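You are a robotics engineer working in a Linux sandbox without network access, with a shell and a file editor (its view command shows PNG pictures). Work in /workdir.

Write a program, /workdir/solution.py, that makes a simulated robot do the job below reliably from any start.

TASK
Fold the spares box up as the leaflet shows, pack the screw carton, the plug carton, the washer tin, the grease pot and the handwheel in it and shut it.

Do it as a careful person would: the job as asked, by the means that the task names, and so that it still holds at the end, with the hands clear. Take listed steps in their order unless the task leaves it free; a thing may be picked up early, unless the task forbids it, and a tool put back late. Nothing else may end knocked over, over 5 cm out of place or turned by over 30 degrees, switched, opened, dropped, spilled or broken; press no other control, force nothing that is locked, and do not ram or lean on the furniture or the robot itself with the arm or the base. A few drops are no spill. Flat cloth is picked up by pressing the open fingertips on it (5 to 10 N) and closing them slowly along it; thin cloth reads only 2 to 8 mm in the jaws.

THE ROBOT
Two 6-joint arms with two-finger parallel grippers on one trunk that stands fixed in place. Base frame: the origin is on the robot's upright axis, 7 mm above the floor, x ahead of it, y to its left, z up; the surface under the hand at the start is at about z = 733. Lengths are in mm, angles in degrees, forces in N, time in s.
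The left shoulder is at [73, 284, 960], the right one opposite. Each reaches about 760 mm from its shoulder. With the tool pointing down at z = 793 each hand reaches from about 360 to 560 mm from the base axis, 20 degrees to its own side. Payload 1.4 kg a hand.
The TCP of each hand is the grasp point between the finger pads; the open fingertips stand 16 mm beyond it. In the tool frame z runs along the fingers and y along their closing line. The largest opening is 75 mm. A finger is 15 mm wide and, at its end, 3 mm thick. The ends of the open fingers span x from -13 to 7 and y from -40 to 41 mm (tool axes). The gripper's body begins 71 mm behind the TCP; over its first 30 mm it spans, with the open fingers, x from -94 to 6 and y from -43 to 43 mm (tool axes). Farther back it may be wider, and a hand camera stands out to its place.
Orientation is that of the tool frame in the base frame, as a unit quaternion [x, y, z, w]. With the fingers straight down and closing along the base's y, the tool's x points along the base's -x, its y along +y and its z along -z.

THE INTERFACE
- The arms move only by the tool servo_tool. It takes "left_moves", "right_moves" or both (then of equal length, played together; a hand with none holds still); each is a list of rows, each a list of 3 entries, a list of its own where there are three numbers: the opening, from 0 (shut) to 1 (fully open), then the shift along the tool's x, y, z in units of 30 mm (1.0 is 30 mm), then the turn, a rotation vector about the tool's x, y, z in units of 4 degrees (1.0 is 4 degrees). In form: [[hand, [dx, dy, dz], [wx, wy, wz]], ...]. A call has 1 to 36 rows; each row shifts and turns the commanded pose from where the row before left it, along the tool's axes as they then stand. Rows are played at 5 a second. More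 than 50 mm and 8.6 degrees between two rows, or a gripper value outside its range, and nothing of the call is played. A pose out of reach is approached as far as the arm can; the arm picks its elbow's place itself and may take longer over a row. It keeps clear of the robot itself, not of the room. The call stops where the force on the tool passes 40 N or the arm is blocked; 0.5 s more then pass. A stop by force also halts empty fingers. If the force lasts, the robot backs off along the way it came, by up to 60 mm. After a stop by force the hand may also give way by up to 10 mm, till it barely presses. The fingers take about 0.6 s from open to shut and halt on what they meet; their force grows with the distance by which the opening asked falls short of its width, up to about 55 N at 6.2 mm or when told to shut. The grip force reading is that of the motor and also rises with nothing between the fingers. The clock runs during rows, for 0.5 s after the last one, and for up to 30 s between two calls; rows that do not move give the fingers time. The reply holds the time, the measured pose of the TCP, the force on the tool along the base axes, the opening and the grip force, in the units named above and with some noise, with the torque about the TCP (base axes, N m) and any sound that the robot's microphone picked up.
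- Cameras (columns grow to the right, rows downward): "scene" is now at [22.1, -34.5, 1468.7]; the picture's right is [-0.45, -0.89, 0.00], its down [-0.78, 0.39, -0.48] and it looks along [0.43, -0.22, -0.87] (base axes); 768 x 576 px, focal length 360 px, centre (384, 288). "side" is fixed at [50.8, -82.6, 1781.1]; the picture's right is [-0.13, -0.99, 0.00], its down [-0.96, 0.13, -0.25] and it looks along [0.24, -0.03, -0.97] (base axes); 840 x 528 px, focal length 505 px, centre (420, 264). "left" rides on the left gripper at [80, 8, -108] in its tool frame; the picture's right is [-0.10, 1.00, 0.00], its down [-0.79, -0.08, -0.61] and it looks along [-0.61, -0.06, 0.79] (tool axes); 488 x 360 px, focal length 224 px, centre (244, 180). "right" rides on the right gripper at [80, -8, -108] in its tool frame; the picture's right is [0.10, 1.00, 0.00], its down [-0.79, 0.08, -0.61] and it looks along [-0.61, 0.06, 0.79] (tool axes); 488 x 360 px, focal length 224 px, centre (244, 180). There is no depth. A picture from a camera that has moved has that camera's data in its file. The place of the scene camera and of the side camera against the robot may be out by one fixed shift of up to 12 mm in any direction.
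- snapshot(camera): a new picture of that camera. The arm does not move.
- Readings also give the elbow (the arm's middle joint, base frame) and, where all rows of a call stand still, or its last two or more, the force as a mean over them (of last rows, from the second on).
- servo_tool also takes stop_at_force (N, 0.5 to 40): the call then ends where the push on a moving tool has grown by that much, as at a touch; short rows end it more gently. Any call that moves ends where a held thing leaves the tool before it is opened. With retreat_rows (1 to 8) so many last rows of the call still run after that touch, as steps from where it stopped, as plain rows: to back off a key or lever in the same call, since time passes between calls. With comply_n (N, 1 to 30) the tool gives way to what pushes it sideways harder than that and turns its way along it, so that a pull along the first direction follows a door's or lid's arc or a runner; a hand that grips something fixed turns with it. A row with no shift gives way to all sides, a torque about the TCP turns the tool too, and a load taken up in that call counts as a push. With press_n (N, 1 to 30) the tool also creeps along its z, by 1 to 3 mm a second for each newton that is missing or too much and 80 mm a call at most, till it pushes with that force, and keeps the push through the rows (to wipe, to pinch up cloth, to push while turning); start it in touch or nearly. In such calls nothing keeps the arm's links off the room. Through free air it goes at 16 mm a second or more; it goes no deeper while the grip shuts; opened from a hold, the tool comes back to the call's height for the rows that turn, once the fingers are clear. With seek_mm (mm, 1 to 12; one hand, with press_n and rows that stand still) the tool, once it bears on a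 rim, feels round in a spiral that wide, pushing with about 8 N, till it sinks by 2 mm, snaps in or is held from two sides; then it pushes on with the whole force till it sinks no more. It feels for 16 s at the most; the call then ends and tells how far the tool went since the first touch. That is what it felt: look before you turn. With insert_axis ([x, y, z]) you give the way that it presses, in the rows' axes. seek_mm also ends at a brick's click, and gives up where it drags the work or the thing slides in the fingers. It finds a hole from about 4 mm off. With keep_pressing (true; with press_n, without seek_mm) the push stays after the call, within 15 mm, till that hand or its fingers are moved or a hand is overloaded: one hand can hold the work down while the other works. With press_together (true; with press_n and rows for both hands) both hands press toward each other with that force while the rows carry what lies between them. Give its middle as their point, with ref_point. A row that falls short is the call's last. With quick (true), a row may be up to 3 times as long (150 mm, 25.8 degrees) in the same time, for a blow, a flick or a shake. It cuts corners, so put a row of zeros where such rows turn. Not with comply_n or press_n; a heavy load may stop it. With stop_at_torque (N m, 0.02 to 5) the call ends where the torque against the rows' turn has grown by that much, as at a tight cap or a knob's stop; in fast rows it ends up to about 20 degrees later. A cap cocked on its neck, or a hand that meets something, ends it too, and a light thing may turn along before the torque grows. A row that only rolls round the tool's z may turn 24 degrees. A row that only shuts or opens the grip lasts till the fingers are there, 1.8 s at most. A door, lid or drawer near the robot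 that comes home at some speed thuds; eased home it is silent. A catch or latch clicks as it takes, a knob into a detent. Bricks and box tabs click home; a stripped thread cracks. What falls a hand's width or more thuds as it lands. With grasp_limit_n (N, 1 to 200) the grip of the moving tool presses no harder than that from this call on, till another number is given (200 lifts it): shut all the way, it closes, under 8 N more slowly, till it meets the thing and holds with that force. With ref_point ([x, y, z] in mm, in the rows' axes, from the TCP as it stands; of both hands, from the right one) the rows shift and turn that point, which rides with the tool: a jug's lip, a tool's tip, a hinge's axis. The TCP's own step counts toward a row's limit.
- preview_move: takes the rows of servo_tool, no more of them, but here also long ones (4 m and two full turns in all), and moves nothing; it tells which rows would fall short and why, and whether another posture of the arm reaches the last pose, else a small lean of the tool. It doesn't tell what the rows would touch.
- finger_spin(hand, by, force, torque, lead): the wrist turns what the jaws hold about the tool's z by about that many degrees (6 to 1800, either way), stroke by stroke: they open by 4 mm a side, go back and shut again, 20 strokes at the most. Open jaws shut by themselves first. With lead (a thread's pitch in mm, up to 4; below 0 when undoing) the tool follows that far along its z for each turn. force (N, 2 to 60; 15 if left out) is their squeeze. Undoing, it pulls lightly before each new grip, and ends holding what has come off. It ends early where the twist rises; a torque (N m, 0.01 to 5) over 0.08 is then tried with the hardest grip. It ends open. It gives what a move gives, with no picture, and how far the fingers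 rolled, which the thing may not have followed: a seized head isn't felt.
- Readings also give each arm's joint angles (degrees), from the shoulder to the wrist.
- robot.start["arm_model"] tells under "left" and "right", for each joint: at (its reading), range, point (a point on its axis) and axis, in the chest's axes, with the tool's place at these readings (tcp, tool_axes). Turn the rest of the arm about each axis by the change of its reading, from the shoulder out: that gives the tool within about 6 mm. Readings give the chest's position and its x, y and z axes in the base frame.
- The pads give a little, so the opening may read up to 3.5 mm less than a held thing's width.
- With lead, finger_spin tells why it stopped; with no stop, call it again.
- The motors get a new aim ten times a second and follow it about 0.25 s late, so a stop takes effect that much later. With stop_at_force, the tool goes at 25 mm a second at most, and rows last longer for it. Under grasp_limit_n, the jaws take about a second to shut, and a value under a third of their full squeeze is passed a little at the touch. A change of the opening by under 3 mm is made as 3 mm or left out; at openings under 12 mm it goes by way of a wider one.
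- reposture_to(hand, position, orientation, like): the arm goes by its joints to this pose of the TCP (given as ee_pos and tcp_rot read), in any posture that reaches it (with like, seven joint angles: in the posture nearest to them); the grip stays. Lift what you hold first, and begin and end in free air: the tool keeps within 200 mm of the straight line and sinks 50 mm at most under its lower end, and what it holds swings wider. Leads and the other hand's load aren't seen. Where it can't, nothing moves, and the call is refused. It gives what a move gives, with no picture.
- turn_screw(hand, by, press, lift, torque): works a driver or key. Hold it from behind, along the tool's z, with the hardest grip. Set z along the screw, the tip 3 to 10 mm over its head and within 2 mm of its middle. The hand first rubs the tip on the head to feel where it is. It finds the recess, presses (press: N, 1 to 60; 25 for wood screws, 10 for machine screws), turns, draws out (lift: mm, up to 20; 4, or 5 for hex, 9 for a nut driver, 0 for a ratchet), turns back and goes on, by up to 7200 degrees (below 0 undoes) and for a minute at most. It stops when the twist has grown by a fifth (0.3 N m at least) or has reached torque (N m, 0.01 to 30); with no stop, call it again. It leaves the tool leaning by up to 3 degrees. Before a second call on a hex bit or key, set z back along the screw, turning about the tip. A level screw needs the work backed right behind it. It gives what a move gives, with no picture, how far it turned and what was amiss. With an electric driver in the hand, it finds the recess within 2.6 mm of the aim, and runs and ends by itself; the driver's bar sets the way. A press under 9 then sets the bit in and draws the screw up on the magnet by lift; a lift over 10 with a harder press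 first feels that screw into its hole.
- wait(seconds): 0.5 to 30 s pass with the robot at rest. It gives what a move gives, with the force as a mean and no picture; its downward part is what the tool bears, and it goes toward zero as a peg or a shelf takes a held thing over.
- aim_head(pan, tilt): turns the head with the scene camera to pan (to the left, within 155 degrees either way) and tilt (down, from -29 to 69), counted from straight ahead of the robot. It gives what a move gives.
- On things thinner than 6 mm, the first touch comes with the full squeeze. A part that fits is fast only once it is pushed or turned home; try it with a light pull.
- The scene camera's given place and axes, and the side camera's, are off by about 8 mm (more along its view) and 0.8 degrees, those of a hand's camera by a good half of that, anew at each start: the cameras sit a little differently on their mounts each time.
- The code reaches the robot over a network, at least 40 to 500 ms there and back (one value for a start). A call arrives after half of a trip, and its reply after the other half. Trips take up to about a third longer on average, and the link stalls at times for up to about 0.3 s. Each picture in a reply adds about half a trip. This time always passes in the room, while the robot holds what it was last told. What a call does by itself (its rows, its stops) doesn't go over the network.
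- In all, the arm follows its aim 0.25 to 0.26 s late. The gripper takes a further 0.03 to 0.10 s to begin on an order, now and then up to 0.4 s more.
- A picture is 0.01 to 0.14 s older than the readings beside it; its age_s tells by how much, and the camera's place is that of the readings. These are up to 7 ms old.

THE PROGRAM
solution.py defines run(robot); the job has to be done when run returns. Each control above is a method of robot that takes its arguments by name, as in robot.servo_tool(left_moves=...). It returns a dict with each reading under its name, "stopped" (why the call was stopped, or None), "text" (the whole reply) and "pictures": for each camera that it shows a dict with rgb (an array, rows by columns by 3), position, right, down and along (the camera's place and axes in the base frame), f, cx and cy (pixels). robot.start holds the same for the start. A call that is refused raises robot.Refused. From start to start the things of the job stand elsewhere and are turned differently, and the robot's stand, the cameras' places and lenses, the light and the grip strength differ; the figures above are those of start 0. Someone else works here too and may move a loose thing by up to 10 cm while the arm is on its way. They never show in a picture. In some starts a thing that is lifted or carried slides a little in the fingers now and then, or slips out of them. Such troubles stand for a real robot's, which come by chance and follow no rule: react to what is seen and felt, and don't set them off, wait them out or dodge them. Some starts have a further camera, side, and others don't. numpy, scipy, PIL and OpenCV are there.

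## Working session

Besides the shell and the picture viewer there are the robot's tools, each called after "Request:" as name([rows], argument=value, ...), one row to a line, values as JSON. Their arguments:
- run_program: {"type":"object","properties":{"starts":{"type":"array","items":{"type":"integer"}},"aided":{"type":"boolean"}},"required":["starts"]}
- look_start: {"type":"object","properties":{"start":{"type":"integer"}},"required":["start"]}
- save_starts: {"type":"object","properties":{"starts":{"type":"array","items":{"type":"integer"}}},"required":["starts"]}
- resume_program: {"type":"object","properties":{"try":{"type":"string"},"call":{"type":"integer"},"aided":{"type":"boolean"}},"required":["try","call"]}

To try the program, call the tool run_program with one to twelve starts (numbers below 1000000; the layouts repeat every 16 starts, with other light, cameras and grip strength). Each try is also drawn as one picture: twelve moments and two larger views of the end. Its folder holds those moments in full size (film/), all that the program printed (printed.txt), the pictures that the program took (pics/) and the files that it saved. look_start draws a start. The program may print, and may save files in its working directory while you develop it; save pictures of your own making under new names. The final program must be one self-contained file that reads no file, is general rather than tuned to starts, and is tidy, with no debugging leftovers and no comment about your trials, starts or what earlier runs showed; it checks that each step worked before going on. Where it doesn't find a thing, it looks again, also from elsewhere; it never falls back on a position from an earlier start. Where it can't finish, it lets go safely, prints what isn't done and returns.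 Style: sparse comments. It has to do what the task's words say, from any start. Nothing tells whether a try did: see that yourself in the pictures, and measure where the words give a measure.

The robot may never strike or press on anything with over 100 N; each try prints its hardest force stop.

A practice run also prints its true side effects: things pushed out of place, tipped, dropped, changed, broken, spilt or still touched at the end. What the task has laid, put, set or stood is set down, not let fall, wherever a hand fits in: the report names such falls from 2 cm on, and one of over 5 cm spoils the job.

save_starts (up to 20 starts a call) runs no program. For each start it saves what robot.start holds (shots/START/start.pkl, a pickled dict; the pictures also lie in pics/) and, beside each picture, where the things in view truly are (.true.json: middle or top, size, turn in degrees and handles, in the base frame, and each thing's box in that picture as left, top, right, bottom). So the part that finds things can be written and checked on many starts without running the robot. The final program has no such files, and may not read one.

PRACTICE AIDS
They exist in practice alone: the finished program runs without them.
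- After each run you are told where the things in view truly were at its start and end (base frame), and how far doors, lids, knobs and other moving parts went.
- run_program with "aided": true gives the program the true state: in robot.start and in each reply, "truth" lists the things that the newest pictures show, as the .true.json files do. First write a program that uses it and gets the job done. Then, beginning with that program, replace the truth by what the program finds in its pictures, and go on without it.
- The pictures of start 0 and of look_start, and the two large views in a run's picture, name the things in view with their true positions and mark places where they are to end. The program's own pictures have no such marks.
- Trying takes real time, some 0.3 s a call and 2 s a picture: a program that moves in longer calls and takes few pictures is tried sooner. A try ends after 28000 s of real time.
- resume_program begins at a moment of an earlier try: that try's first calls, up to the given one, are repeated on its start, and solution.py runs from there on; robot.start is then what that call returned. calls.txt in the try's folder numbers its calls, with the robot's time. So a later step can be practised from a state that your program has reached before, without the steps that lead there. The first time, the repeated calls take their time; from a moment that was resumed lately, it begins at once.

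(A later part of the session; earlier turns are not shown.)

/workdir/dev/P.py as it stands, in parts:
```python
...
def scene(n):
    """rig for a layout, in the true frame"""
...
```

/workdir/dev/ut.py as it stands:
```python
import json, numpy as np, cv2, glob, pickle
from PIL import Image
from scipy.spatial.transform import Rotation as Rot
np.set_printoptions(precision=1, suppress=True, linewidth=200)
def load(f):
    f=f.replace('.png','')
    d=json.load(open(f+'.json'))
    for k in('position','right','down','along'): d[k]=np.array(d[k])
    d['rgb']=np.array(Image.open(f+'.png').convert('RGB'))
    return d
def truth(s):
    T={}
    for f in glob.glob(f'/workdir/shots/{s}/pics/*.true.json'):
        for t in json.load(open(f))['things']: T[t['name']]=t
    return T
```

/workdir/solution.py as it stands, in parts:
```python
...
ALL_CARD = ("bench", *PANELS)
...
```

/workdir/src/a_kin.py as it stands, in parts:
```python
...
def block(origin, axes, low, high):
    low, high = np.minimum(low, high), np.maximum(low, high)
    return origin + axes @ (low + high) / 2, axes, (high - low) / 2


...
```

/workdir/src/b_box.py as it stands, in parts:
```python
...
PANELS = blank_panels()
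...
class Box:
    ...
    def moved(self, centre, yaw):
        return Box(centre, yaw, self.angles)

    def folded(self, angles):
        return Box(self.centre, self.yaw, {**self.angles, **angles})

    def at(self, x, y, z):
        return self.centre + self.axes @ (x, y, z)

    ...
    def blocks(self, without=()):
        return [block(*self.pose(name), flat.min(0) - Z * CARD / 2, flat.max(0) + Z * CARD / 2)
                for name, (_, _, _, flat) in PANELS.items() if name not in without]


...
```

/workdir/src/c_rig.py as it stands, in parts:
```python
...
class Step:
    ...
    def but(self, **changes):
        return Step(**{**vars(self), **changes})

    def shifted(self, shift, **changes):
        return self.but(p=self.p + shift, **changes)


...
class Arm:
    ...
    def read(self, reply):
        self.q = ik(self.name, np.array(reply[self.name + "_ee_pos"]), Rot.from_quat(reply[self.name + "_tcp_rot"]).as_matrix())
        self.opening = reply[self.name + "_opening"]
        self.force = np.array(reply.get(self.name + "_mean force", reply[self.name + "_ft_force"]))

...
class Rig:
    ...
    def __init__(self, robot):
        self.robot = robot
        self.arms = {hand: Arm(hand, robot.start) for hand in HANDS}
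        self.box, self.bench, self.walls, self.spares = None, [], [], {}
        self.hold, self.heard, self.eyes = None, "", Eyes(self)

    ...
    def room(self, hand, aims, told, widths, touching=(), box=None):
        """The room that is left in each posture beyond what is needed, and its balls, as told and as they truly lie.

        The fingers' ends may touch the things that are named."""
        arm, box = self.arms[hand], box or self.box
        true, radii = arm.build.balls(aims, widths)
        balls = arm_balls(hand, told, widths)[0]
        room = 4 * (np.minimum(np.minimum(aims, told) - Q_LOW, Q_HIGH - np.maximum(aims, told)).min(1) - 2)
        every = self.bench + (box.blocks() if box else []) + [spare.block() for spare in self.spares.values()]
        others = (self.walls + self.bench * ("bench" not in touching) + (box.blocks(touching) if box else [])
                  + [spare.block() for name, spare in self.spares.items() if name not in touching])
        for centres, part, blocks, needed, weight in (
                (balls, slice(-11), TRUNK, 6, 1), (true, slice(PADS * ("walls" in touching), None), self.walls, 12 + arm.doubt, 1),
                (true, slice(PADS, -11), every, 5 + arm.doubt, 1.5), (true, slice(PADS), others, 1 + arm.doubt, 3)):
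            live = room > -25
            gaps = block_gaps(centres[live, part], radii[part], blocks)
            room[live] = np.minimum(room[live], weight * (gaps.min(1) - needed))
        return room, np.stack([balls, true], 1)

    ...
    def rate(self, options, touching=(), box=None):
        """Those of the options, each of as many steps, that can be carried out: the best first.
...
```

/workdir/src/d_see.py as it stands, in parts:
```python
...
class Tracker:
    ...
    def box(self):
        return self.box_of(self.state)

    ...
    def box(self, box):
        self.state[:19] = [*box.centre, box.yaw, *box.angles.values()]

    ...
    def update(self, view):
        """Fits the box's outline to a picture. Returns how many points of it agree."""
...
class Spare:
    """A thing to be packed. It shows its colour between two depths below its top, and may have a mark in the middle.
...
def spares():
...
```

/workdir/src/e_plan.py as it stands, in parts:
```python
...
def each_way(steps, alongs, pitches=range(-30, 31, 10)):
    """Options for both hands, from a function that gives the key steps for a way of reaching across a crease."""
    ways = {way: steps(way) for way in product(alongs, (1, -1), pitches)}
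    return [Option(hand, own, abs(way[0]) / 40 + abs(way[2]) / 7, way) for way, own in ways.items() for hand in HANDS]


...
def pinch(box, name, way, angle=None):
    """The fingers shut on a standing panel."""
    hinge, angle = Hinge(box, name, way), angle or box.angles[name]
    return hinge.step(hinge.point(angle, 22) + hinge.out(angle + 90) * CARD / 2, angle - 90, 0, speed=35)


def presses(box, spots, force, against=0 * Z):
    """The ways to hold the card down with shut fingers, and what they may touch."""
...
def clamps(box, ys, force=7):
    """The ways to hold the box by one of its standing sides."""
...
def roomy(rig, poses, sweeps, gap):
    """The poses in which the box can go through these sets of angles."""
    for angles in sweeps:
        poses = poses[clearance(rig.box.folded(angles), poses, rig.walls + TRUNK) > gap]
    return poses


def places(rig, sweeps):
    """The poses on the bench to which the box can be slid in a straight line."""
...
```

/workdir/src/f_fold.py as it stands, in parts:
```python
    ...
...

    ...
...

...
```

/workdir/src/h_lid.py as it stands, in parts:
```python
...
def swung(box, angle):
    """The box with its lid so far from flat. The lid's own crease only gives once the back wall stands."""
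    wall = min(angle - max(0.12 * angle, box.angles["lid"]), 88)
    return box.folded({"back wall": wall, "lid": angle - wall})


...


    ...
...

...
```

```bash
    goals = goals[(rig.inland(goals[:, :3]) > 80) & (rig.inland(goals[:, :3] + 110 * rot(Z, goals[:, 3])[..., 1]) > 25)]
    goals = roomy(rig, goals[clearance(box, goals, things) > 12], sweeps, 12)
    least = min(clearance(box, here[None], things)[0] - 1, 10)
    for share in np.arange(0.1, 1, 0.1):
        goals = goals[clearance(box, here + share * (goals - here), things) > least]
    return goals


def best_place(rig, goals, worth):
    """Tries the goals, each time the one that may be the best for all that is known."""
    points, bounds, found = goals * (1, 1, 0, 2.5), np.zeros(len(goals)), [(-np.inf, None)]
    fares = np.linalg.norm(points - np.r_[rig.box.centre[:2], 0, 2.5 * rig.box.yaw], axis=1) / 30
    while len(found) <= min(len(goals), np.interp(max(found)[0], (-80, -45, -25), (120, 40, 10))):
        k = np.argmax(bounds - fares)
        found.append((worth(rig.box.moved(goals[k, :3], goals[k, 3])) - fares[k], k))
        bounds = np.minimum(bounds, found[-1][0] + fares[k] + np.linalg.norm(points - points[k], axis=1))
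        bounds[k] = -np.inf
    value, k = max(found)
    return (rig.box.moved(goals[k, :3], goals[k, 3]), value) if value > -100 else (None, -np.inf)


def best_ways(rig, box, works, holds=None):
    """The best options for working and for holding, were the box to lie like this one, and their merit."""
    def rated(options, touching=ALL_CARD, angles=()):
        return rig.rate(options, touching, box.folded(dict(angles)))

    works = rated(*works)
    if not works:
        return None, None, -150
    work, hold, value = rig.pair(works, rated(*holds)) if holds else (works[0], None, 2 * works[0].merit)
    return work, hold, max(value, works[0].merit - 100)


def arrange(rig, ways, sweeps=()):
    """Slides the box, if need be, to where one of the ways can be carried out with room to spare, and returns the best."""
    enough = -45
    for _ in range(4):
        box, options = rig.box, ways(rig.box)
        free = len(roomy(rig, np.array([[*box.centre, box.yaw]]), sweeps, 2))
        work, hold, value = best_ways(rig, box, *options) if free else (None, None, -np.inf)
        if value < enough:
            rig.eyes.count_spares()
            goal, promise = best_place(rig, places(rig, sweeps), lambda there: best_ways(rig, there, *options)[2])
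            log_place(value, goal, promise)
        if work and (value >= enough or value > promise - 5):
            log_plan(rig, work, hold, value)
            return work, hold
        if not goal:
            break
        slide(rig, goal)
        enough = min(enough, promise - 15)
    raise Failed("the hands cannot get at the box")
E
cat > f_fold.py <<'E'


# ---------------------------------------------------------------- folding

FINGER_END = np.array([(x, y, 0) for x in (6, -7) for y in (2.7, 0)])
FINGER_TAPER = np.array([(x, y, -1) for x in (0.01, -0.66) for y in (0.19, 0)])
FRONT_SPOTS = list(product((-55, -25, 0, 25, 55), (0, 50)))
LOCKED = {"front wall": 90, "wall top": 80, "inner wall": 100}

# The panels that are turned up from the bench: their span, the force that this takes, the angle to rest at,
# and where to work on them and to hold the card down.
UPTURNS = {
    "right side": (49, 6.5, 90, (-50, 0, 50), list(product((-55, 0), (-60, 0, 60)))),
    "left side": (49, 6.5, 90, (-50, 0, 50), list(product((55, 0), (-60, 0, 60)))),
    "right lid wing": (41.5, 7.1, 94, (50, 15, -20), list(product((-50, 0), (170, 225, 275)))),
    "left lid wing": (41.5, 7.1, 94, (-50, -15, 20), list(product((50, 0), (170, 225, 275)))),
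    "lid flap": (42, 7.9, 68, (-60, -30, 0, 30, 60), list(product((-55, 0, 55), (245, 280)))),
}


def sprung(angle):
    """Where a crease comes to rest that has been bent this far."""
    return max(0.63 * (angle - 14), 0)


def bend(rig, hand, hinge, steps, most, inward=0.0, back=False):
    """Takes a finger round a crease, pushing harder while it lags, and perhaps back. Returns how far the card was bent."""
    arm, more, peak, done = rig.arms[hand], np.zeros(3), 0.0, []
    for step in steps:
        axes = hinge.axes @ rot(Y, -hinge.polar(step.p)[0])
        for _ in range(5):
            done.append(step.but(push=step.push + axes @ (more - X * inward * max(more[2], 0))))
            rig.move(hand, done[-1:])
            off = (step.p - arm.reached(done[-1])) @ axes
            if abs(off[0]) > 14 or off[2] < -20:
                log('slip', round(peak), off)
                raise Failed("the finger slipped off the card")
            peak = max(peak, hinge.polar(arm.reached(done[-1]))[0])
            more = np.clip(more + (0.05, 0.1, 0.25) * off, (-1.5, -3, -most), (1.5 * (not inward), 3, most))
            if off[2] < (2 if step is steps[-1] else 5):
                break
    log(f'peak{peak:.0f},{more[2]:.0f}N')
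    steps = [step for step in done[::-1] if back and hinge.polar(step.p)[0] > sprung(peak)]
    rig.move(hand, [step.but(push=share * step.push, speed=60, hold=0) for step, share in zip(steps, np.linspace(0.6, 0, len(steps)))])
    return peak


def lift_steps(hinge, span, force, lean, end, roll=-8, fade=1.0):
    """The outer finger slides along the bench to a panel's edge, leans on it and takes it up by friction."""
    edge = hinge.step(hinge.point(0, span), roll, 55, speed=30)
    beside = edge.shifted(9 * hinge.out(0))
    steps = [beside.shifted(60 * Z), beside, beside.but(push=-5 * Z, hold=1), edge.but(push=-lean * hinge.out(0) - 3 * Z, hold=2)]
    for angle in np.linspace(0, end, 2 + int(end / 6))[1:]:
        push = force * min(angle / 14, 1) * hinge.out(angle + 90) - lean * np.interp(angle, (20, 45), (1, fade)) * hinge.out(angle)
        steps.append(hinge.step(hinge.point(angle, span), roll, 55, push=push, speed=5 + span / 5))
    return steps


def sweep_steps(hinge, span, force, start, end):
    """The outer finger comes down beside a raised panel and takes it on round its crease."""
    depth = min(span * np.sin(np.radians(start)), 15.0)
    edge = hinge.step(hinge.point(start, span), -8, 55, depth=depth, speed=30)
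    beside = edge.shifted(9 * hinge.out(0))
    steps = [beside.shifted((depth + 25) * Z), beside, edge, edge.but(push=-force / 2 * np.cos(np.radians(start)) * hinge.out(0))]
    for angle in np.linspace(start, end, 2 + int((end - start) / 13))[1:]:
        roll, width = np.interp(angle, (start, start + 60), (-8, 4)), np.interp(angle, (40, 90), (55, 32))
        push = hinge.out(angle + 90) - max(np.cos(np.radians(angle)), 0.2) * hinge.out(angle)
        push *= force * (angle + 16 - max(start, sprung(angle))) / 95
        if angle < 90 + roll:
            steps.append(hinge.step(hinge.point(angle, span), roll, width, depth=depth, push=push, speed=35))
        else:
            steps.append(hinge.step(hinge.point(angle, span - depth), roll, width, push=push * span / (span - depth), speed=35))
    return steps


def turn_up(rig, name):
    """Lifts a panel off the bench, and bends it so far over that it springs back to its angle."""
    span, force, goal, alongs, spots = UPTURNS[name]

    def key_steps(way):
        hinge = Hinge(rig.box, name, way)
        return lift_steps(hinge, span, force, 2.4 * force, 1)[:4] + sweep_steps(hinge, span, force, 25, beyond)[:2:-3][::-1]

    beyond = 14 + goal / 0.63
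    with working(rig, lambda box: ([each_way(key_steps, alongs)], presses(box, spots, 19, 1.4 * force * Hinge(box, name).out(0))),
                 [{name: 60}, {name: 90}]) as (hand, way):
        for tries in range(6):
            hinge, start = Hinge(rig.box, name, way), rig.box.angles[name]
            if start < 12:
                steps = lift_steps(hinge, span, force, 2.4 * force, 45 if tries or start > 4 else 25)
            else:
                steps = sweep_steps(hinge, span, force, start, beyond)
            rig.move(hand, steps[:4])
            rest = max(start, sprung(bend(rig, hand, hinge, steps[4:], 1.2 * force, back=True)))
            beside = hinge.step(hinge.point(rest, span) + 12 * hinge.out(0), -8, 55)
            rig.move(hand, [beside, beside.shifted(40 * Z)])
            rig.box = rig.box.folded({name: rest})
            rig.eyes.gauge(shapes(name))
            short = goal - rig.box.angles[name]
            if short < 4 or start >= 12 and beyond > 174:
                break
            beyond = min(beyond + short * (start >= 12), 176)


def ear_steps(box, name, way, count=15, end=160):
    """The inner finger takes an ear round while the outer one stays behind the side, which it sets upright in the end."""
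    side, (roll, flip, pitch) = PANELS[name][0], way
    hinge, wall, start = Hinge(box.folded({side: 88}), name), Hinge(box, side, (0, flip, pitch)), box.angles[name]
    inward, steps = -wall.out(0), []
    for angle in np.linspace(start, end, count):
        R, onward = wall.step(hinge.origin, np.interp(angle, (40, 120), (roll, 0)), 0).R, hinge.out(angle + 90)
        mirror, depth = np.array([1, np.sign(R[:, 1] @ inward), 1]), np.interp(angle, (-30, 0, 40, 110), (24, 36, 35, 20))
        corners = (FINGER_END + np.multiply.outer((0, depth / -R[2, 2]), FINGER_TAPER)).reshape(-1, 3) * mirror @ R.T * (1, 1, 0)
        ahead = corners @ onward
        jut = np.average(corners, 0, np.exp(ahead / 3))
        jut += onward * (ahead.max() - jut @ onward)
        p = hinge.point(angle, np.interp(angle, (20, 160), (49, 36))) + (22 - depth) * Z
        width = max((p - jut - hinge.origin) @ inward + np.interp(angle, (100, end), (12, 2)), 13)
        steps.append(Step(p, R, width, TIP + mirror * Y * width / 2 + jut @ R, onward * np.interp(angle, (start, 100, end), (0, 1, 0)), 40))
    beside = steps[0].shifted(-hinge.out(start + 90) * (10 + 0.8 * max(87 - box.angles[side], 0)))
    upright = wall.step(hinge.origin - 20 * hinge.out(0) + 5 * Z, 0, 72, push=3 * inward, speed=30, hold=2)
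    clear = upright.shifted(-8 * inward, push=0 * Z, hold=0)
    return [beside.shifted(55 * Z), beside, *steps, upright, clear, clear.shifted(45 * Z)]


def turn_in(rig, name):
    def ways(box):
        options = each_way(lambda way: ear_steps(box, name, way, 4), (-15, -5))
        for option in options:
            overhang = (FINGER_TAPER @ option.steps[2].R.T @ Hinge(box, name).out(180)).max()
            option.cost += 5 + option.way[0] / 3 + 20 * max(overhang, 0)
        return (options, (name, PANELS[name][0])), presses(box, list(product((-55, 55), (-165, -55, 55, 116))), 16)

    with working(rig, ways) as (hand, way):
        steps = ear_steps(rig.box, name, way)
        rig.move(hand, steps[:3], 20)
        peak = bend(rig, hand, Hinge(rig.box.folded({PANELS[name][0]: 88}), name), steps[3:-3], 4, 0.7)
        rig.move(hand, steps[-3:])
        rig.box = rig.box.folded({name: sprung(peak), PANELS[name][0]: 90})


def set_upright(rig, name, angle=90):
    """Friction in a well bent crease keeps a panel at the angle to which the fingers turn it."""
    def steps(way):
        a, b = pinch(rig.box, name, way), pinch(rig.box, name, way, angle)
        return [a.shifted(60 * Z, width=32), a.but(width=32), a.but(hold=5), b.but(push=-2 * Z, hold=2), b.but(width=32, hold=3),
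                b.shifted(-60 * b.R[:, 2], width=32)]

    work, _ = arrange(rig, lambda box: [(each_way(steps, (-50, 0, 50)), [name])])
    rig.park(OTHER[work.hand])
    approach(rig, work)
    rig.move(work.hand, steps(work.way), 15)
    rig.box = rig.box.folded({name: 90})


def raise_front(rig, name):
    """Bends the front wall up by its far edge, and its upper half over the ears."""
    def strokes(way):
        hinge, top = Hinge(rig.box, "front wall", way), Hinge(rig.box.folded({"front wall": 93}), name, way)
        start = rig.box.angles["front wall"]
        steps = lift_steps(hinge, 100.5, 2.8, 5.3, 60, -20, 0.4) if start < 7 else sweep_steps(hinge, 100.5, 2.8, start, max(start, 60))
        steps += [hinge.step(hinge.point(angle, radius), -20, 55, push=4 * hinge.out(angle + 90), speed=35)
                  for angle, radius in ((68, 92), (76, 84), (84, 82), (92, 82), (99, 82))]
        return hinge, steps, top, [hinge.step(top.point(angle, 32), -15, 55, push=7 * top.out(angle + 90), speed=35) for angle in (20, 35, 50, 65)]

    def key_steps(way):
        _, steps, _, over = strokes(way)
        return steps[:4] + steps[-6::5] + over[-1:]

    with working(rig, lambda box: ([each_way(key_steps, (-20, 0, 20))], presses(box, FRONT_SPOTS, 19))) as (hand, way):
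        hinge, steps, top, over = strokes(way)
        if rig.box.angles["front wall"] < 7:
            # A first small lift leaves the edge high enough for the fingertip to get under it.
            first = lift_steps(hinge, 100.5, 2.5, 7.8, 8, -20)
            low = first[3].shifted(5 * Z, push=-4 * hinge.out(0), speed=15, hold=0)
            rig.move(hand, [*first, low])
            steps[0] = low.shifted(9 * hinge.out(0), push=0 * Z)
        rig.move(hand, steps[:4])
        bend(rig, hand, hinge, steps[4:], 4)
        bend(rig, hand, top, over, 6)
        rig.move(hand, [steps[k].but(push=0 * Z) for k in (-1, -5)] + [steps[-6].shifted(25 * hinge.out(0), push=0 * Z)])
        rig.box = rig.box.folded({"front wall": 52, name: 29})


def roll_step(box, way, wall, top):
    """The inner finger on the inner wall; towards the end the outer one backs the front wall."""
    first = min(top * 0.9, 96)
    hinge, inner = Hinge(box, "front wall", way), Hinge(box.folded({"front wall": wall, "wall top": first}), "inner wall", way)
    if wall + top < 100:
        p = inner.point(top - first, 44.6) - 19 * Z + 6.3 * hinge.out(0)
    else:
        p = inner.point(top - first, np.interp(top, (90, 120, 160), (27, 31, 37))) + np.interp(wall + top, (170, 190), (2.7, 0)) * hinge.out(0)
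    width = min(55, (hinge.origin - p) @ hinge.out(0) + np.interp(top, (115, 135, 160), (16, 5, 8))) if top > 95 else 55
    push = np.interp(wall + top, (120, 180, 230, 250), (0, 5, 5, 3)) * -Z - 2 * hinge.out(0)
    return hinge.step(p, np.interp(top, (40, 90, 120, 160), (0, -8, -8, 14)), width, -1, push=push, speed=35)


def lock_front(rig, name):
    """Rolls the inner wall down over the ears and pinches it till its tabs click home."""
    def steps(way):
        wall, top = rig.box.angles["front wall"], rig.box.angles["wall top"] + rig.box.angles[name]
        path = [*np.linspace((wall, top), (90, top + 15), 4), *((90, angle) for angle in np.arange(160, top + 20, -13)[::-1])]
        rolling = [roll_step(rig.box, way, *angles) for angles in path]
        beside = rolling[0].shifted(-12 * rig.box.axes[:, 1], push=0 * Z)
        return [beside.shifted(40 * Z), beside, *rolling]

    def ways(box):
        options = each_way(lambda way: steps(way)[:2] + [roll_step(box, way, 90, top) for top in (90, 160)], (-20, 0, 20))
        return (options, ALL_CARD, LOCKED), presses(box, FRONT_SPOTS, 19, -5 * box.axes[:, 1])

    arrange(rig, ways)
    for side in SIDES:
        set_upright(rig, side)
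    with working(rig, ways) as (hand, way):
        hinge, rolling = Hinge(rig.box, "front wall", way), steps(way)
        rig.move(hand, rolling[:2], 15)
        if abs(rig.guide(hand, rolling[2:], 6)[2]) > 14:
            raise Failed("the inner wall does not go down")
        shut = hinge.step(hinge.point(90, 12) - 7 * hinge.out(0), 18, 0, push=-5 * Z, hold=6)
        for grip in (55, 25, 10, 4):
            rig.move(hand, [shut], grip)
            log(rig.arms[hand].opening)
        free = shut.shifted(10 * Z, width=40, push=0 * Z, hold=4)
        rig.move(hand, [free, free.shifted(70 * Z, width=50, hold=0)])
        rig.box = rig.box.folded(LOCKED)


def shapes(name):
    """The sets of angles that a panel, and those that fold with it, may have."""
    if name in LOCKED:
        return [LOCKED] + [dict(zip(LOCKED, (wall, 0.9 * top, 0.1 * top))) for wall, top in product(range(0, 91, 5), range(0, 130, 9))]
    if name in ("back wall", "lid"):
        return [{"back wall": wall, "lid": lid} for wall, lid in product(range(0, 91, 5), repeat=2)]
    return [{name: angle} for angle in range(-40 * ("ear" in name), 112, 2)]


def fold(rig, name, least, action):
    """Works on a panel until it is seen to rest at this angle or more."""
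    trouble = "it springs back"
    for _ in range(4):
        log_start(rig, name)
        try:
            action(rig, name)
        except Failed as failure:
            log('FAILED', failure)
            trouble = failure
            rig.let_go()
        rig.eyes.inspect(shapes(name))
        log_end(rig, name)
        if rig.box.angles[name] >= least:
            return
    raise Failed(f"the {name} could not be folded: {trouble}")
E
sed -i 's/from functools import cache/from functools import cache, partial/' a_kin.py
python3 - <<'E'
s=open('d_see.py').read()
s=s.replace('''    def glance(self''','''    def count_spares(self):
        if self.rig.spares:
            self.rig.park(*HANDS)
            view = self.glance("scene")
            for name in self.rig.spares:
                self.spot(name, view, 260)

    def glance(self''')
open('d_see.py','w').write(s)
s=open('g_pack.py').read()
s=s.replace("        print(round(arm.opening, 1), end=' ')\n","")
s=s.replace("eyes.spot(name, plan.hand, ","eyes.spot(name, eyes.glance(plan.hand), ")
s=s.replace("print('unseen', end=' ')","log('unseen')")
s=s.replace("print(f'look{plan.hand[0]}', (spare.foot - before)[:2].round(), round(spare.score, 2), end=' ')","log(f'look{plan.hand[0]}', round(np.linalg.norm(spare.foot - before)))")
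s=s.replace("print('at', (spare.foot - rig.box.at(*SLOTS[name], CARD)) @ rig.box.axes, round(spare.score, 2))","log('held' if held else 'LOST', 'lift' if lifts else 'draw', ((spare.foot - rig.box.at(*SLOTS[name], CARD)) @ rig.box.axes)[:2].round())")
s=s.replace("    spare, (middle, axes, half) = rig.spares[name], rig.bench[0]\n","    spare = rig.spares[name]\n").replace("((goals - middle) @ axes[:, 0] > 70 - half[0])","(rig.inland(goals) > 70)")
s+='''

def pack_all(rig):
    def ways(box):
        turns = [box.axes @ leaning(yaw) @ rot(Y, -pitch) for yaw, pitch in product((0, 90, 180, 270), (0, 15))]
        return [([Option(hand, [Step(box.at(*slot, CARD), R, 50) for slot in SLOTS.values()]) for R in turns], ("bench", "base"))]

    hand = HANDS[int(sum(spare.foot[1] for spare in rig.spares.values()) < 0)]
    log_start(rig, 'pack')
    arrange(rig, ways)
    for _ in range(10):
        outside = [name for name, spare in rig.spares.items() if not rig.box.holds(spare.foot)]
        if not outside:
            return rig.spares.clear()
        name = min(outside, key=lambda name: stretch(rig.spares[name].foot))
        log('|', name)
        try:
            pack(rig, name)
        except Failed as failure:
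            log('FAILED', failure)
            rig.let_go()
            rig.eyes.search(name)
    raise Failed("not packed: " + ", ".join(outside))
'''
open('g_pack.py','w').write(s)
E
cat > h_lid.py <<'E'


# ---------------------------------------------------------------- the lid

def swung(box, angle):
    """The box with its lid so far from flat. The lid's own crease only gives once the back wall stands."""
    wall = min(angle - max(0.12 * angle, box.angles["lid"]), 88)
    return box.folded({"back wall": wall, "lid": angle - wall})


def swing(box):
    return box.angles["back wall"] + box.angles["lid"]


def lid_sweeps(box):
    return [swung(box, angle).angles for angle in (8, 16, 24, 34, 50, 70, 90) if angle > swing(box)]


def hoist_lid(rig, name):
    """Lifts the lid by its flap till the back wall's crease has given, and lowers it to where it rests."""
    def steps(way, angles=(12, 25, 40, 55, 72, 55, 40, 22)):
        first, *rest = (pinch(swung(rig.box, angle), "lid flap", way, rig.box.angles["lid flap"] - 0.7 * max(angle - 25, 0)).but(speed=50)
                        for angle in (swing(rig.box), *angles))
        a, b = first.but(width=36), rest[-1].but(width=36, hold=3)
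        return [a.shifted(-55 * a.R[:, 2]), a, first.but(hold=6), *rest, b, b.shifted(-55 * b.R[:, 2], hold=0)]

    def ways(box):
        return [each_way(lambda way: steps(way, (40, 72, 22)), (-40, 0, 40))], (*clamps(box, (-55, -20, 20)), swung(box, 72).angles)

    with working(rig, ways, lid_sweeps(rig.box)) as (hand, way):
        rig.move(hand, steps(way), 25)
        rig.box = rig.box.folded({name: 20})


def push_steps(box, way, count):
    """Shut fingers come down behind the lid and push it on round its creases."""
    (x, R), steps = way, []
    for angle in np.linspace(swing(box), 122, count):
        o, M = swung(box, angle).pose("lid")
        p = o + M @ (x, 313, 0) - 30 * Z if angle < 90 else o + M @ (x, 283, 0)
        steps.append(Step(p + np.interp(angle, (100, 150), (7, 0)) * box.axes[:, 1], box.axes @ R, 0, lowest(R)))
    behind = steps[0].shifted(22 * box.axes[:, 1])
    return [behind.shifted(100 * Z), behind, *steps]


def crease_lid(rig, name):
    def ways(box):
        options = []
        for x, yaw, pitch, roll in product((-50, 0, 50), range(0, 360, 30), (-20, 0), (-25, 0, 25)):
            R = rot(X, pitch) @ rot(Y, roll) @ leaning(yaw)
            if R[1, 0] < 0.1:
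                options += [Option(hand, push_steps(box, (x, R), 3), abs(x) / 25 + abs(roll) / 10, (x, R)) for hand in HANDS]
        return [options], (*clamps(box, (-55, -30)), swung(box, 118).angles)

    with working(rig, ways, lid_sweeps(rig.box)) as (hand, way):
        steps = push_steps(rig.box, way, 9)
        rig.move(hand, steps + steps[-2:3:-1] + [steps[4].shifted(25 * rig.box.axes[:, 1])])
        rig.box = rig.box.folded({"back wall": 40, name: 10})


def shut_steps(box, way, count):
    """The rear fingertip brings the lid down till the front one can tuck the flap in, and then the rest of the way."""
    hinge, steps = Hinge(box, "back wall", way), []
    for angle in np.linspace(swing(box), 161, count):
        lid = swung(box, angle)
        p = Hinge(lid, "lid", way).point(lid.angles["lid"], np.interp(angle, (60, 100, 130), (173, 143, 135)))
        steps.append(hinge.step(p - Z * np.interp(angle, (60, 100), (30, 0)), np.interp(angle, (110, 160), (0, 8)), OPEN))
    behind = steps[0].shifted(20 * box.axes[:, 1])
    return [behind.shifted(90 * Z), behind, *steps] + [
        hinge.step(box.at(-way[0], y, z), roll, OPEN, -1, speed=20)
        for y, z, roll in ((-95, 79, 8), (-85, 75, 8), (-75, 71, 8), (-76, 58, 5), (-90, 62, 0), (-100, 63, -10))]


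def shut_lid(rig, name):
    work, _ = arrange(rig, lambda box: [(each_way(lambda way: shut_steps(box, way, 3), (-30, 0, 30)), ALL_CARD, {"back wall": 0, name: 0})], lid_sweeps(rig.box))
    hand = work.hand
    rig.park(OTHER[hand])
    approach(rig, work)
    steps = shut_steps(rig.box, work.way, 10)
    rig.move(hand, steps[:-6])
    save(rig, 'near')
    rig.guide(hand, steps[-6:], 3, (6, 6, 6))
    rig.move(hand, [steps[-1].but(push=-8 * Z, hold=3), steps[-1], steps[-1].shifted(120 * Z)])
    rig.box = rig.box.folded({"back wall": 90, name: 90})
E
cat > i_run.py <<'E'


# ---------------------------------------------------------------- the job

JOB = [
    *((fold, side, 80, turn_up) for side in SIDES),
    *((fold, f"{side} {end} ear", 80, turn_in) for end, side in product(("front", "back"), ("left", "right"))),
    (fold, "wall top", 12, raise_front),
    (fold, "inner wall", 80, lock_front),
    (pack_all,),
    (fold, "lid flap", 58, turn_up),
    *((fold, wing, 85, turn_up) for wing in WINGS),
    (fold, "back wall", 10, hoist_lid),
    (fold, "lid", 4, crease_lid),
    (fold, "lid", 80, shut_lid),
]
E
cat > x_practice.py <<'E'

np.set_printoptions(precision=1, suppress=True, linewidth=200)
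import pickle, os, time, traceback
WATCH, DATA, T0 = (), [], time.time()


class Spy:
    """Passes calls on, keeps the truth and the numbers of the calls."""
    def __init__(s, robot): s.robot, s.start, s.Refused, s.n, s.T, s.fresh, s.last = robot, robot.start, robot.Refused, 0, {}, {}, None
    def __getattr__(s, name):
        def call(**k):
            s.n += 1; s.last = r = getattr(s.robot, name)(**k)
            if name == 'snapshot':
                for t in r.get('truth', []): k = t['name'].replace('spares box ', ''); s.T[k] = t; s.fresh[k] = s.n
            if r.get('stopped'): log(f'[{s.n} STOP {r["stopped"][:70]}]')
            for line in r['text'].split('\n'):
                if 'heard' in line.lower(): log(f'[{s.n}{line[6:60]}]')
            return r
        return call


LOG = open('log.txt', 'w') if os.path.basename(os.getcwd()) not in ('src', 'dev') else open('/tmp/log.txt', 'w')
LOUD = False


def log(*a):
    print(*a, end=' ', file=LOG, flush=True)
    if LOUD: print(*a, end=' ')


def short(k): return ''.join(w[0] for w in k.split())


def save(rig, tag):
    eyes = rig.eyes
    S = dict(arms=rig.arms, box=rig.box, bench=rig.bench, walls=rig.walls), {k: (s.foot, s.yaw) for k, s in rig.spares.items()}, dict(tracker=eyes.tracker, casts=eyes.casts, mounts=eyes.mounts)
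    def flat(o):
        if isinstance(o, dict): return {k: flat(v) for k, v in o.items()}
        if isinstance(o, (Arm, Box, Tracker, Build)): return {'__c': type(o).__name__, **flat(vars(o))}
        return o
    pickle.dump([flat(x) for x in S], open(f'{rig.robot.n}.pkl', 'wb')); log(f'<{tag}@{rig.robot.n}>')


def log_start(rig, name): log(f'\n{time.time() - T0:.0f}s'); save(rig, short(name))


def log_end(rig, name):
    T, b = rig.robot.T, rig.box; t = T.get('spares box')
    if t: log('=>', (b.centre - t['centre'])[:2].round(), round(b.yaw - t['yaw']), ' '.join(f"{short(k)}{T[k]['now']:.0f}/{a:.0f}" for k, a in b.angles.items() if k in T and (k == name or abs(T[k]['now'] - a) > 3.5 and rig.robot.fresh[k] > rig.robot.n - 12)))


def log_gauge(eyes, names, views, scanned):
    rig = eyes.rig; T = rig.robot.T
    log('g', ','.join(f"{T[k]['now'] if k in T else np.nan:.0f}/{scanned.angles[k]:.0f}/{rig.box.angles[k]:.0f}" for k in names))
    pickle.dump((names, {k: t['now'] for k, t in T.items() if 'now' in t}, (rig.box.centre, rig.box.yaw, rig.box.angles), [(v.camera, v.picture, v.cast, vars(eyes.tracker.lens(v)), v.arms) for v in views]), open(f'g{rig.robot.n}.pkl', 'wb'))


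def log_place(value, goal, promise): log(f'place {value:.0f}->{promise:.0f}', goal and f'{goal.centre[0]:.0f},{goal.centre[1]:.0f},{goal.yaw:.0f}')


def log_plan(rig, work, hold, value):
    log(f'plan{value:.0f}', work.hand[0], work.way if isinstance(work.way, tuple) and len(work.way) == 3 else '', '%.0f,%.0f' % tuple(((hold.steps[1].p - rig.box.centre) @ rig.box.axes)[:2]) if hold else '')


def peek(rig, *names, cams=('left', 'right', 'scene')):
    n = rig.robot.n
    for c in cams:
        rig.robot.snapshot(camera=c)
        if names and all(rig.robot.fresh.get(k, 0) > n for k in names): break
    return [rig.robot.T[k]['now'] if rig.robot.fresh.get(k, 0) > n else None for k in names]


def log_step(rig, hand, step, off):
    if WATCH: log('\n', peek(rig, *WATCH, cams=(hand, 'scene', OTHER[hand])), 'off', (off @ rig.box.axes).round(), 'P', (step.push @ rig.box.axes).round(), rig.robot.T['spares box']['centre'][:2])


def begin(robot, state=None):
    if 't' not in robot.start: robot.start = robot.wait(seconds=0.5)
    rig = Rig(Spy(robot)); eyes = rig.eyes
    if state:
        def un(o):
            if not isinstance(o, dict): return o
            d = {k: un(v) for k, v in o.items()}
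            if '__c' not in d: return d
            c = globals()[d.pop('__c')]
            if c is Box: return Box(d['centre'], d['yaw'], d['angles'])
            x = c.__new__(c); vars(x).update(d); return x
        import base64, zlib
        a, s, e = map(un, pickle.loads(zlib.decompress(base64.b85decode(state)))); vars(rig).update(a); vars(eyes).update(e)
        rig.robot.n = FIRST_CALL
        for k, sp in spares().items():
            if k in s: sp.foot, sp.yaw = s[k]; rig.spares[k] = sp
        if robot.start['t'] > 1:
            for h, a in rig.arms.items():
                q = a.q; a.read(robot.start)
                if np.abs(a.q - q).max() > 1:
                    print('RESYNC', h, a.q - q); a.rebase(); p, R = frames(h, a.q)[2:]
                    a.read(rig.robot.reposture_to(hand=h, position=list(p), orientation=list(Rot.from_matrix(R).as_quat())))
    return rig


def job(rig, a=0, b=None):
    for k, (f, *args) in list(enumerate(JOB))[a:b]:
        log(f'#{k}'); f(rig, *args)
    log('\nEND'); save(rig, 'end')


def run(robot):
    rig = begin(robot, STATE)
    try:
        if not STATE: rig.eyes.survey()
        main(rig)
    except Exception as e:
        save(rig, 'err'); text = 'ERR', repr(e), [f'{f.name}:{f.lineno}' for f in traceback.extract_tb(e.__traceback__)][2:]
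        log(*text); print(*text)
E
cat > mk.sh <<'E'
# usage: mk.sh 'body of main' [RUN/CALL.pkl [call]]
cd /workdir/src; cat a_kin.py b_box.py c_rig.py d_see.py e_plan.py f_fold.py g_pack.py h_lid.py i_run.py x_practice.py > ../solution.py
if [ -f "$1" ]; then cat $1 >> ../solution.py; else printf '\n\ndef main(rig):\n    global LOUD, WATCH; %s\n' "$1" >> ../solution.py; fi
python3 -c "
import sys,zlib,base64,glob
if len(sys.argv)>1:
    r,n=sys.argv[1].split('/'); f=glob.glob(f'/workdir/runs/{r}_*/{n}.pkl')[0]
    print('STATE =',repr(base64.b85encode(zlib.compress(open(f,'rb').read())))); print('FIRST_CALL =',sys.argv[2] if len(sys.argv)>2 else n)
else: print('STATE = None')" $2 $3 >> ../solution.py
python3 -m py_compile ../solution.py; rm -rf ../__pycache__
E
cat > ../dev/P.py <<'E'
import sys,pickle,time,os
sys.dont_write_bytecode=True
for _f in ('a_kin','b_box','c_rig','d_see','e_plan','f_fold','g_pack','h_lid','i_run','x_practice'): exec(compile(open(f'/workdir/src/{_f}.py').read(),f'/workdir/src/{_f}.py','exec'))
from ut import truth
class Fake:
    class Refused(Exception): pass
    def __init__(s,n):
        s.start=pickle.load(open(f'/workdir/shots/{n}/start.pkl','rb')); s.r={k:v for k,v in s.start.items() if k!='arm_model'}; s.r['text']=''; s.rows=0
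    def put(s,h,q): p,R=frames(h,q)[2:]; s.r[h+'_ee_pos']=p;s.r[h+'_tcp_rot']=Rot.from_matrix(R).as_quat()
    def servo_tool(s,**k):
        s.rows+=len(k.get('left_moves') or k['right_moves'])+3
        for h in HANDS: s.put(h,s.rig.arms[h].aim)
        return s.r
    def __getattr__(s,n): return lambda **k:s.r
def scene(n):
    """rig for a layout, in the true frame"""
    R=Fake(n); R.rig=rig=Rig(Spy(R)); T=truth(n); b=T['spares box']; z=b['foot_top_z'][0]; rig.box=Box([*b['centre'][:2],z],b['yaw'])
    v=View('scene',R.start['pictures']['scene']); rig.bench,rig.walls=find_room(v,v.lens(np.zeros(7)),z)
    m,A,h=rig.walls[2]; B=rig.bench[0][1]
    u=(np.array(T['leaflet']['centre'])@B)[1] if 'leaflet' in T else (rig.bench[0][0]@B)[1]-rig.bench[0][2][1]+570
    rig.walls[2]=(m+B[:,1]*(u-m@B[:,1]),A,h)
    for a in rig.arms.values(): a.doubt=0
    for k,s in spares().items():
        if k in T: s.foot,s.yaw=np.r_[T[k]['centre'][:2],z],T[k]['yaw']; rig.spares[k]=s
    rig.B=B; rig.byaw=bearing(B[:,0]); rig.wall=(rig.bench[0][0]@B)[0]+rig.bench[0][2][0]
    return rig
def blind():
    global FLEX,LOUD,save,pack,log_end
    FLEX=FLEX*0; LOUD=True; save=lambda rig,tag:log(tag); log_end=lambda *a:0
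    Eyes.track=Eyes.gauge=Eyes.count_spares=lambda *a,**k:0
    Eyes.inspect=lambda e,s:e.rig.park(*HANDS)
    def pack(rig,name):
        for i in range(5):
            if transfers(rig,name): rig.spares[name].foot=rig.box.at(*SLOTS[name],3); rig.spares[name].yaw=rig.box.yaw; return
            d=draws(rig,name); log('draw')
            if not d: break
            rig.spares[name].foot=rig.spares[name].foot+d[0].steps[2].p-d[0].way.p
        log('CANNOT PACK'); rig.spares[name].foot=rig.box.at(*SLOTS[name],3)
E
cat > ../dev/dry.py <<'E'
import P,sys
P.blind()
for n in sys.argv[1:]:
    rig=P.scene(int(n)); print(f'\n== {n} wall {rig.wall:.0f} yaw {rig.byaw:.0f}',rig.box.centre,end='')
    try: P.job(rig)
    except P.Failed as e: print('ERR',e)
    print('calls',rig.robot.n,'time',rig.robot.robot.rows/5)
E
cd ../dev; time python3 dry.py 12
```

```text
== 12 wall 600 yaw 40 [340.  34. 741.]#0 
0s rs plan-27 l (0, -1, -20) -55,0 peak24,1N peak44,1N peak156,2N #1 
1s ls place -150->-21 380,60,54 slid l 0 0 plan-18 r (0, 1, -10) 55,0 peak24,1N peak44,1N peak156,1N #2 
8s lfe plan-18 r (-15, 1, 0) 55,116 peak160,2N #3 
9s rfe place -150->-29 340,60,34 slid l 0 0 plan-27 l (-5, -1, -20) -55,-165 peak158,2N #4 
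13s lbe place -150->-45 400,40,54 slid l 0 0 plan-42 l (-15, 1, 0) -55,-165 peak159,1N #5 
18s rbe plan-26 l (-5, -1, -30) -55,-165 peak158,1N #6 
18s wt plan-29 r (-20, 1, 30) 55,0 peak98,3N peak64,1N #7 
19s iw plan-22 r (0, 1, 30) 0,50 plan-11 l (50, -1, -10)  plan-5 l (0, 1, 0)  plan-22 r (0, 1, 30) 0,50 75.0 75.0 75.0 75.0 #8 
21s p plan-24 r   | screw carton | washer tin | grease pot | handwheel draw | plug carton draw draw #9 
23s lf place -150->-38 580,-240,34 slid r 0 0 plan-31 l (0, -1, 10) -55,245 peak24,1N peak44,1N peak121,1N #10 
41s rlw place -46->-19 580,-160,74 slid r 0 0 plan-17 l (15, -1, -10) -50,225 peak24,1N peak44,1N peak162,2N #11 
46s llw place -150->-34 580,-40,74 slid r 0 0 plan-30 r (-15, 1, -20) 50,275 peak24,1N peak44,1N peak162,1N #12 
56s bw place -122->-inf None FAILED the hands cannot get at the box 
61s bw place -122->-inf None FAILED the hands cannot get at the box 
65s bw place -122->-inf None FAILED the hands cannot get at the box 
69s bw place -122->-inf None FAILED the hands cannot get at the box ERR the back wall could not be folded: the hands cannot get at the box
calls 366 time 719.6
real	1m14.782s
user	1m58.099s
sys	0m1.745s
```

```bash
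cd /workdir/dev; cat > d1.py <<'E'
import P
from P import *
P.blind()
rig=scene(12); rig.spares.clear()
A={k:90 for k in PANELS if k not in('base','back wall','lid')}; A['lid flap']=68; A.update(LOCKED)
rig.box=rig.box.folded(A).moved([580,-40,741],74)
def arr(rig,ways,sweeps=()):
    o=ways(rig.box); g=places(rig,sweeps); print(len(g),len(places(rig,())), g.min(0),g.max(0))
    for p in [(440,-120,30),(457,-50,40),(480,-100,40),(420,-160,20),(460,-160,30),(400,-100,20)]:
        b=rig.box.moved([*p[:2],741],p[2]); w,h,v=best_ways(rig,b,*o); print(p,v,w and (w.hand,w.way),len(rig.rate(*o[0][:1],ALL_CARD,b)),len(roomy(rig,np.array([[*b.centre,b.yaw]]),sweeps,12)), len(o)>1 and len(rig.rate(*o[1][:2],b.folded(o[1][2]))))
    raise Failed
P.arrange=arr
for f,n,a in ((hoist_lid,'back wall',{}),(crease_lid,'lid',{'back wall':20}),(shut_lid,'lid',{'back wall':40,'lid':10})):
    rig.box=rig.box.folded(a)
    with suppress(Failed): f(rig,n)
E
python3 d1.py
```

```text
592 652 [ 400. -320.  741.   24.] [580. -20. 741. 124.]
(440, -120, 30) -150 None 0 1 14
(457, -50, 40) -150 None 0 1 14
(480, -100, 40) -117.78297546338393 None 1 1 12
(420, -160, 20) -150 None 0 1 16
(460, -160, 30) -115.11112729276341 None 2 1 14
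(400, -100, 20) -150 None 0 1 30
712 712 [ 400. -320.  741.   24.] [580. -20. 741. 124.]
(440, -120, 30) -50.95751882964365 ('left', (50, array([[-0.8, -0.5,  0.4],
       [-0.6,  0.7, -0.3],
       [-0.2, -0.5, -0.9]]))) 1 1 1
(457, -50, 40) -150 None 0 1 1
(480, -100, 40) -50.94607941581979 ('left', (50, array([[-0.8, -0.5,  0.4],
       [-0.6,  0.7, -0.3],
       [-0.2, -0.5, -0.9]]))) 2 1 1
(420, -160, 20) -124.6650813318294 None 2 1 0
(460, -160, 30) -49.01722923508523 ('left', (0, array([[-0.8, -0.5,  0.4],
       [-0.6,  0.7, -0.3],
       [-0.2, -0.5, -0.9]]))) 6 1 1
(400, -100, 20) -49.089408475470734 ('left', (0, array([[-0.8, -0.5,  0.4],
       [-0.6,  0.7, -0.3],
       [-0.2, -0.5, -0.9]]))) 3 1 1
1127 1127 [ 360. -320.  741.   24.] [580.  20. 741. 124.]
(440, -120, 30) -6.116169757953932 ('right', (0, -1, -20)) 6 1 False
(457, -50, 40) -7.602918704065892 ('right', (30, -1, -20)) 4 1 False
(480, -100, 40) -6.102918704065892 ('right', (0, -1, -20)) 6 1 False
(420, -160, 20) -6.105284207067167 ('right', (0, -1, -20)) 6 1 False
(460, -160, 30) -6.102918704065892 ('right', (0, -1, -20)) 7 1 False
(400, -100, 20) -8.960061561208748 ('right', (0, -1, -30)) 4 1 False
```

```bash
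cd /workdir/dev; cat > d2.py <<'E'
import P
from P import *
P.blind()
rig=scene(12); rig.spares.clear()
A={k:90 for k in PANELS if k not in('base','back wall','lid')}; A['lid flap']=68; A.update(LOCKED)
for p in [(440,-120,30),(460,-160,30),(480,-200,30),(460,-160,10),(500,-150,50)]:
    rig.box=b=rig.box.folded(A).moved([*p[:2],741],p[2]); print(p)
    for th,give in ((0,0),(22,0),(40,10),(60,25),(72,33),(72,50),(72,15)):
        o=rig.rate(each_way(lambda w:[pinch(swung(b,th),'lid flap',w,68-give)],(0,)),ALL_CARD,swung(b,th))
        print('  ',th,give,' '.join(f"{x.hand[0]}{'+-'[x.way[1]<0]}{x.way[2]}" for x in sorted(o,key=lambda x:(x.hand,x.way))))
E
python3 d2.py
```

```text
(440, -120, 30)
   0 0 l-0 l-10 l-20
   22 0 l--30 l--20 l--10 l-0 l-10 l-20 l+-20 l+-10 l+0 l+10 r--30 r--20 r--10
   40 10 l--30 l--20 l--10 l-0 l-10 l-20 l+-20 l+-10 l+0 l+10 l+20 r--30 r--20 r--10
   60 25 l+-20 r--30 r--20 r--10
   72 33 r--30 r--20 r--10
   72 50 l--30 l--20 l--10 l+-30 l+-20 l+-10 l+0 r--30 r--20
   72 15 r--30 r--20 r--10
(460, -160, 30)
   0 0 l--10 l-0 l-10 l-20 l+-20 l+-10 l+0 l+10
   22 0 l--30 l--20 l--10 l-0 l-10 l-20 l+-20 l+-10 l+0 l+10 l+20 r--30 r--20 r--10
   40 10 l--30 l--20 l--10 l-0 l-10 l+-20 l+-10 l+0 l+10 l+20 r--30 r--20 r--10 r-0
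   60 25 r--30 r--20 r--10
   72 33 r--30 r--20 r--10
   72 50 l--30 l+-30 l+-20 r--30 r--20 r--10
   72 15 r--30 r--20 r--10
(480, -200, 30)
   0 0 l--20 l--10 l-0 l-10 l-20 l+-20 l+-10 l+0 l+10 r--30 r--20 r--10
   22 0 l--30 l--20 l--10 l-0 l-10 l-20 l+-20 l+-10 l+0 l+10 l+20 r--30 r--20 r--10 r-0
   40 10 l--30 l--20 l--10 l-0 l+-20 l+-10 l+0 l+10 r--30 r--20 r--10 r-0
   60 25 r--30 r--20 r--10
   72 33 r--30 r--20 r--10
   72 50 r--30 r--20 r--10
   72 15 r--30 r--20 r--10
(460, -160, 10)
   0 0 l--30 l--20
   22 0 l--30 l--20 l--10 l-0 l-10 r--30
   40 10 l--30 l--20 l--10 l-0 r--30 r--20
   60 25 l--30 r--30 r--20
   72 33 r--30 r--20 r--10
   72 50 l--30 l--20 r--30 r--20
   72 15 r--30 r--20 r--10 r-0
(500, -150, 50)
   0 0 l-0 l-10 l-20 l+30 r--10 r-0 r-10
   22 0 l--30 l--20 l--10 l-0 l-10 l-20 l+-20 l+-10 l+0 l+10 l+20 l+30 r--30 r--20 r--10 r-0 r-10
   40 10 l--20 l--10 l-0 l-10 l-20 l+-20 l+-10 l+0 l+10 l+20 l+30 r--30 r--20 r--10 r-0
   60 25 r--30 r--20 r--10
   72 33 r--30 r--20 r--10
   72 50 r--30 r--20 r--10
   72 15 r--30 r--20
```

```bash
cd /workdir/src; cat > ../dev/rep.py <<'E'
def rep(f,*pairs):
    s=open('/workdir/src/'+f).read()
    for a,b in zip(pairs[::2],pairs[1::2]):
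        if isinstance(a,tuple):
            i=s.index(a[0]); j=s.index(a[1],i+1) if a[1] else len(s); s=s[:i]+b+s[j:]
        else:
            assert s.count(a)==1,(s.count(a),a); s=s.replace(a,b)
    open('/workdir/src/'+f,'w').write(s)
E
cd ../dev; python3 - <<'E'
from rep import rep
rep('c_rig.py','''        self.box, self.bench, self.walls, self.spares = None, [], [], {}
''','''        self.box, self.bench, self.walls, self.spares, self.packed = None, [], [], {}, []
''','''        every = self.bench + (box.blocks() if box else []) + [spare.block() for spare in self.spares.values()]
        others = (self.walls + self.bench * ("bench" not in touching) + (box.blocks(touching) if box else [])
''','''        packed = [(box.at(*middle), box.axes @ axes, half) for middle, axes, half in self.packed]
        every = self.bench + packed + (box.blocks() if box else []) + [spare.block() for spare in self.spares.values()]
        others = (self.walls + self.bench * ("bench" not in touching) + packed + (box.blocks(touching) if box else [])
''')
rep('g_pack.py',('SLOTS =','\n'),'SLOTS = {"screw carton": (-54, 50), "plug carton": (58, 50), "washer tin": (-62, -38), "grease pot": (5, 10), "handwheel": (62, -38)}',
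'''            return rig.spares.clear()
''','''            return stow(rig)
''','''def pack_all(rig):''','''def stow(rig):
    """From now on the spares go where the box goes."""
    box = rig.box
    rig.packed = [((middle - box.centre) @ box.axes, box.axes.T @ axes, half) for middle, axes, half in map(Spare.block, rig.spares.values())]
    rig.spares.clear()


def pack_all(rig):''')
rep('h_lid.py',('    def steps(way, angles','    with working'),'''    def steps(way, angles=(12, 25, 40, 55, 72, 55, 40, 20)):
        first, *rest = (pinch(swung(rig.box, angle), "lid flap", way, 84 - angle).but(speed=50) for angle in (swing(rig.box), *angles))
        a, b = pinch(rig.box, "lid flap", way).but(R=first.R, width=44), rest[-1].but(width=36, hold=3)
        return [a.shifted(55 * Z), a, first.but(hold=6), *rest, b, b.shifted(55 * Z, hold=0)]

    def ways(box):
        return [each_way(lambda way: steps(way, (40, 72, 20)), (-40, 0, 40))], (*presses(box, FREE_SPOTS, 14), swung(box, 72).angles)

''','''        return [options], (*clamps(box, (-55, -30)), swung(box, 118).angles)''','''        return [options], (*presses(box, FREE_SPOTS, 14), swung(box, 118).angles)''',
'def swung(','FREE_SPOTS = [(0, -35), (-15, -45), (15, -45), (-60, 5), (60, 5), (-55, -40), (55, -40)]\n\n\ndef swung(')
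E
time python3 dry.py 12 | tail -8; (python3 dry.py 0 1 2 3 > /tmp/d0.txt 2>&1 &) ; python3 dry.py 4 5 > /tmp/d1.txt 2>&1; cat /tmp/d0.txt /tmp/d1.txt | sed -E 's/peak[0-9]+,-?[0-9]N //g; s/\([-0-9, ]+\) //g; s/ 0 0 / /g; s/75.0 //g; s/#[0-9]+ //' | cut -c1-150
```

```text
8s lfe plan-18 r (-15, 1, 0) 55,116 peak160,2N #3 
8s rfe place -150->-29 340,60,34 slid l 0 0 plan-27 l (-5, -1, -20) -55,-165 peak158,2N #4 
13s lbe place -150->-45 400,40,54 slid l 0 0 plan-42 l (-15, 1, 0) -55,-165 peak159,1N #5 
18s rbe plan-26 l (-5, -1, -30) -55,-165 peak158,1N #6 
19s wt plan-29 r (-20, 1, 30) 55,0 peak98,3N peak64,1N #7 
19s iw plan-22 r (0, 1, 30) 0,50 plan-11 l (50, -1, -10)  plan-5 l (0, 1, 0)  plan-22 r (0, 1, 30) 0,50 75.0 75.0 75.0 75.0 #8 
21s p place -150->-inf None ERR the hands cannot get at the box
calls 237 time 463.0

== 4 wall 612 yaw 48 [277. 114. 733.]
0s rs plan-27 l -55,-60 
1s ls place -150->-29 320,120,70 slid l plan-24 r 55,-0 
10s lfe plan-20 r 55,55 
12s rfe place -150->-28 340,80,50 slid l plan-26 l -55,-165 
17s lbe place -150->-inf None FAILED the hands cannot get at the box 
19s lbe place -150->-inf None FAILED the hands cannot get at the box 
21s lbe place -150->-inf None FAILED the hands cannot get at the box 
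25s lbe place -150->-inf None FAILED the hands cannot get at the box ERR the left back ear could not be folded: the hands cannot get at the box
calls 131 time 247.2

== 5 wall 722 yaw 44 [350. 201. 747.]
29s rs plan-11 l -55,-0 
30s ls plan-27 r 0,0 
31s lfe place -48->-19 360,180,60 slid l plan-18 r 55,55 
41s rfe plan-23 l -55,-165 
43s lbe place -150->-43 400,180,70 slid l plan-47 l -55,-165 
59s rbe plan-33 l -55,-165 
61s wt place -150->-23 320,160,20 slid l plan-16 r 0,50 
75s iw plan-18 r 0,50 plan-5 l  plan-15 l  plan-18 r 0,50 
78s p place -150->-inf None ERR the hands cannot get at the box
calls 237 time 484.4
real	0m23.696s
user	0m36.334s
sys	0m0.799s
```

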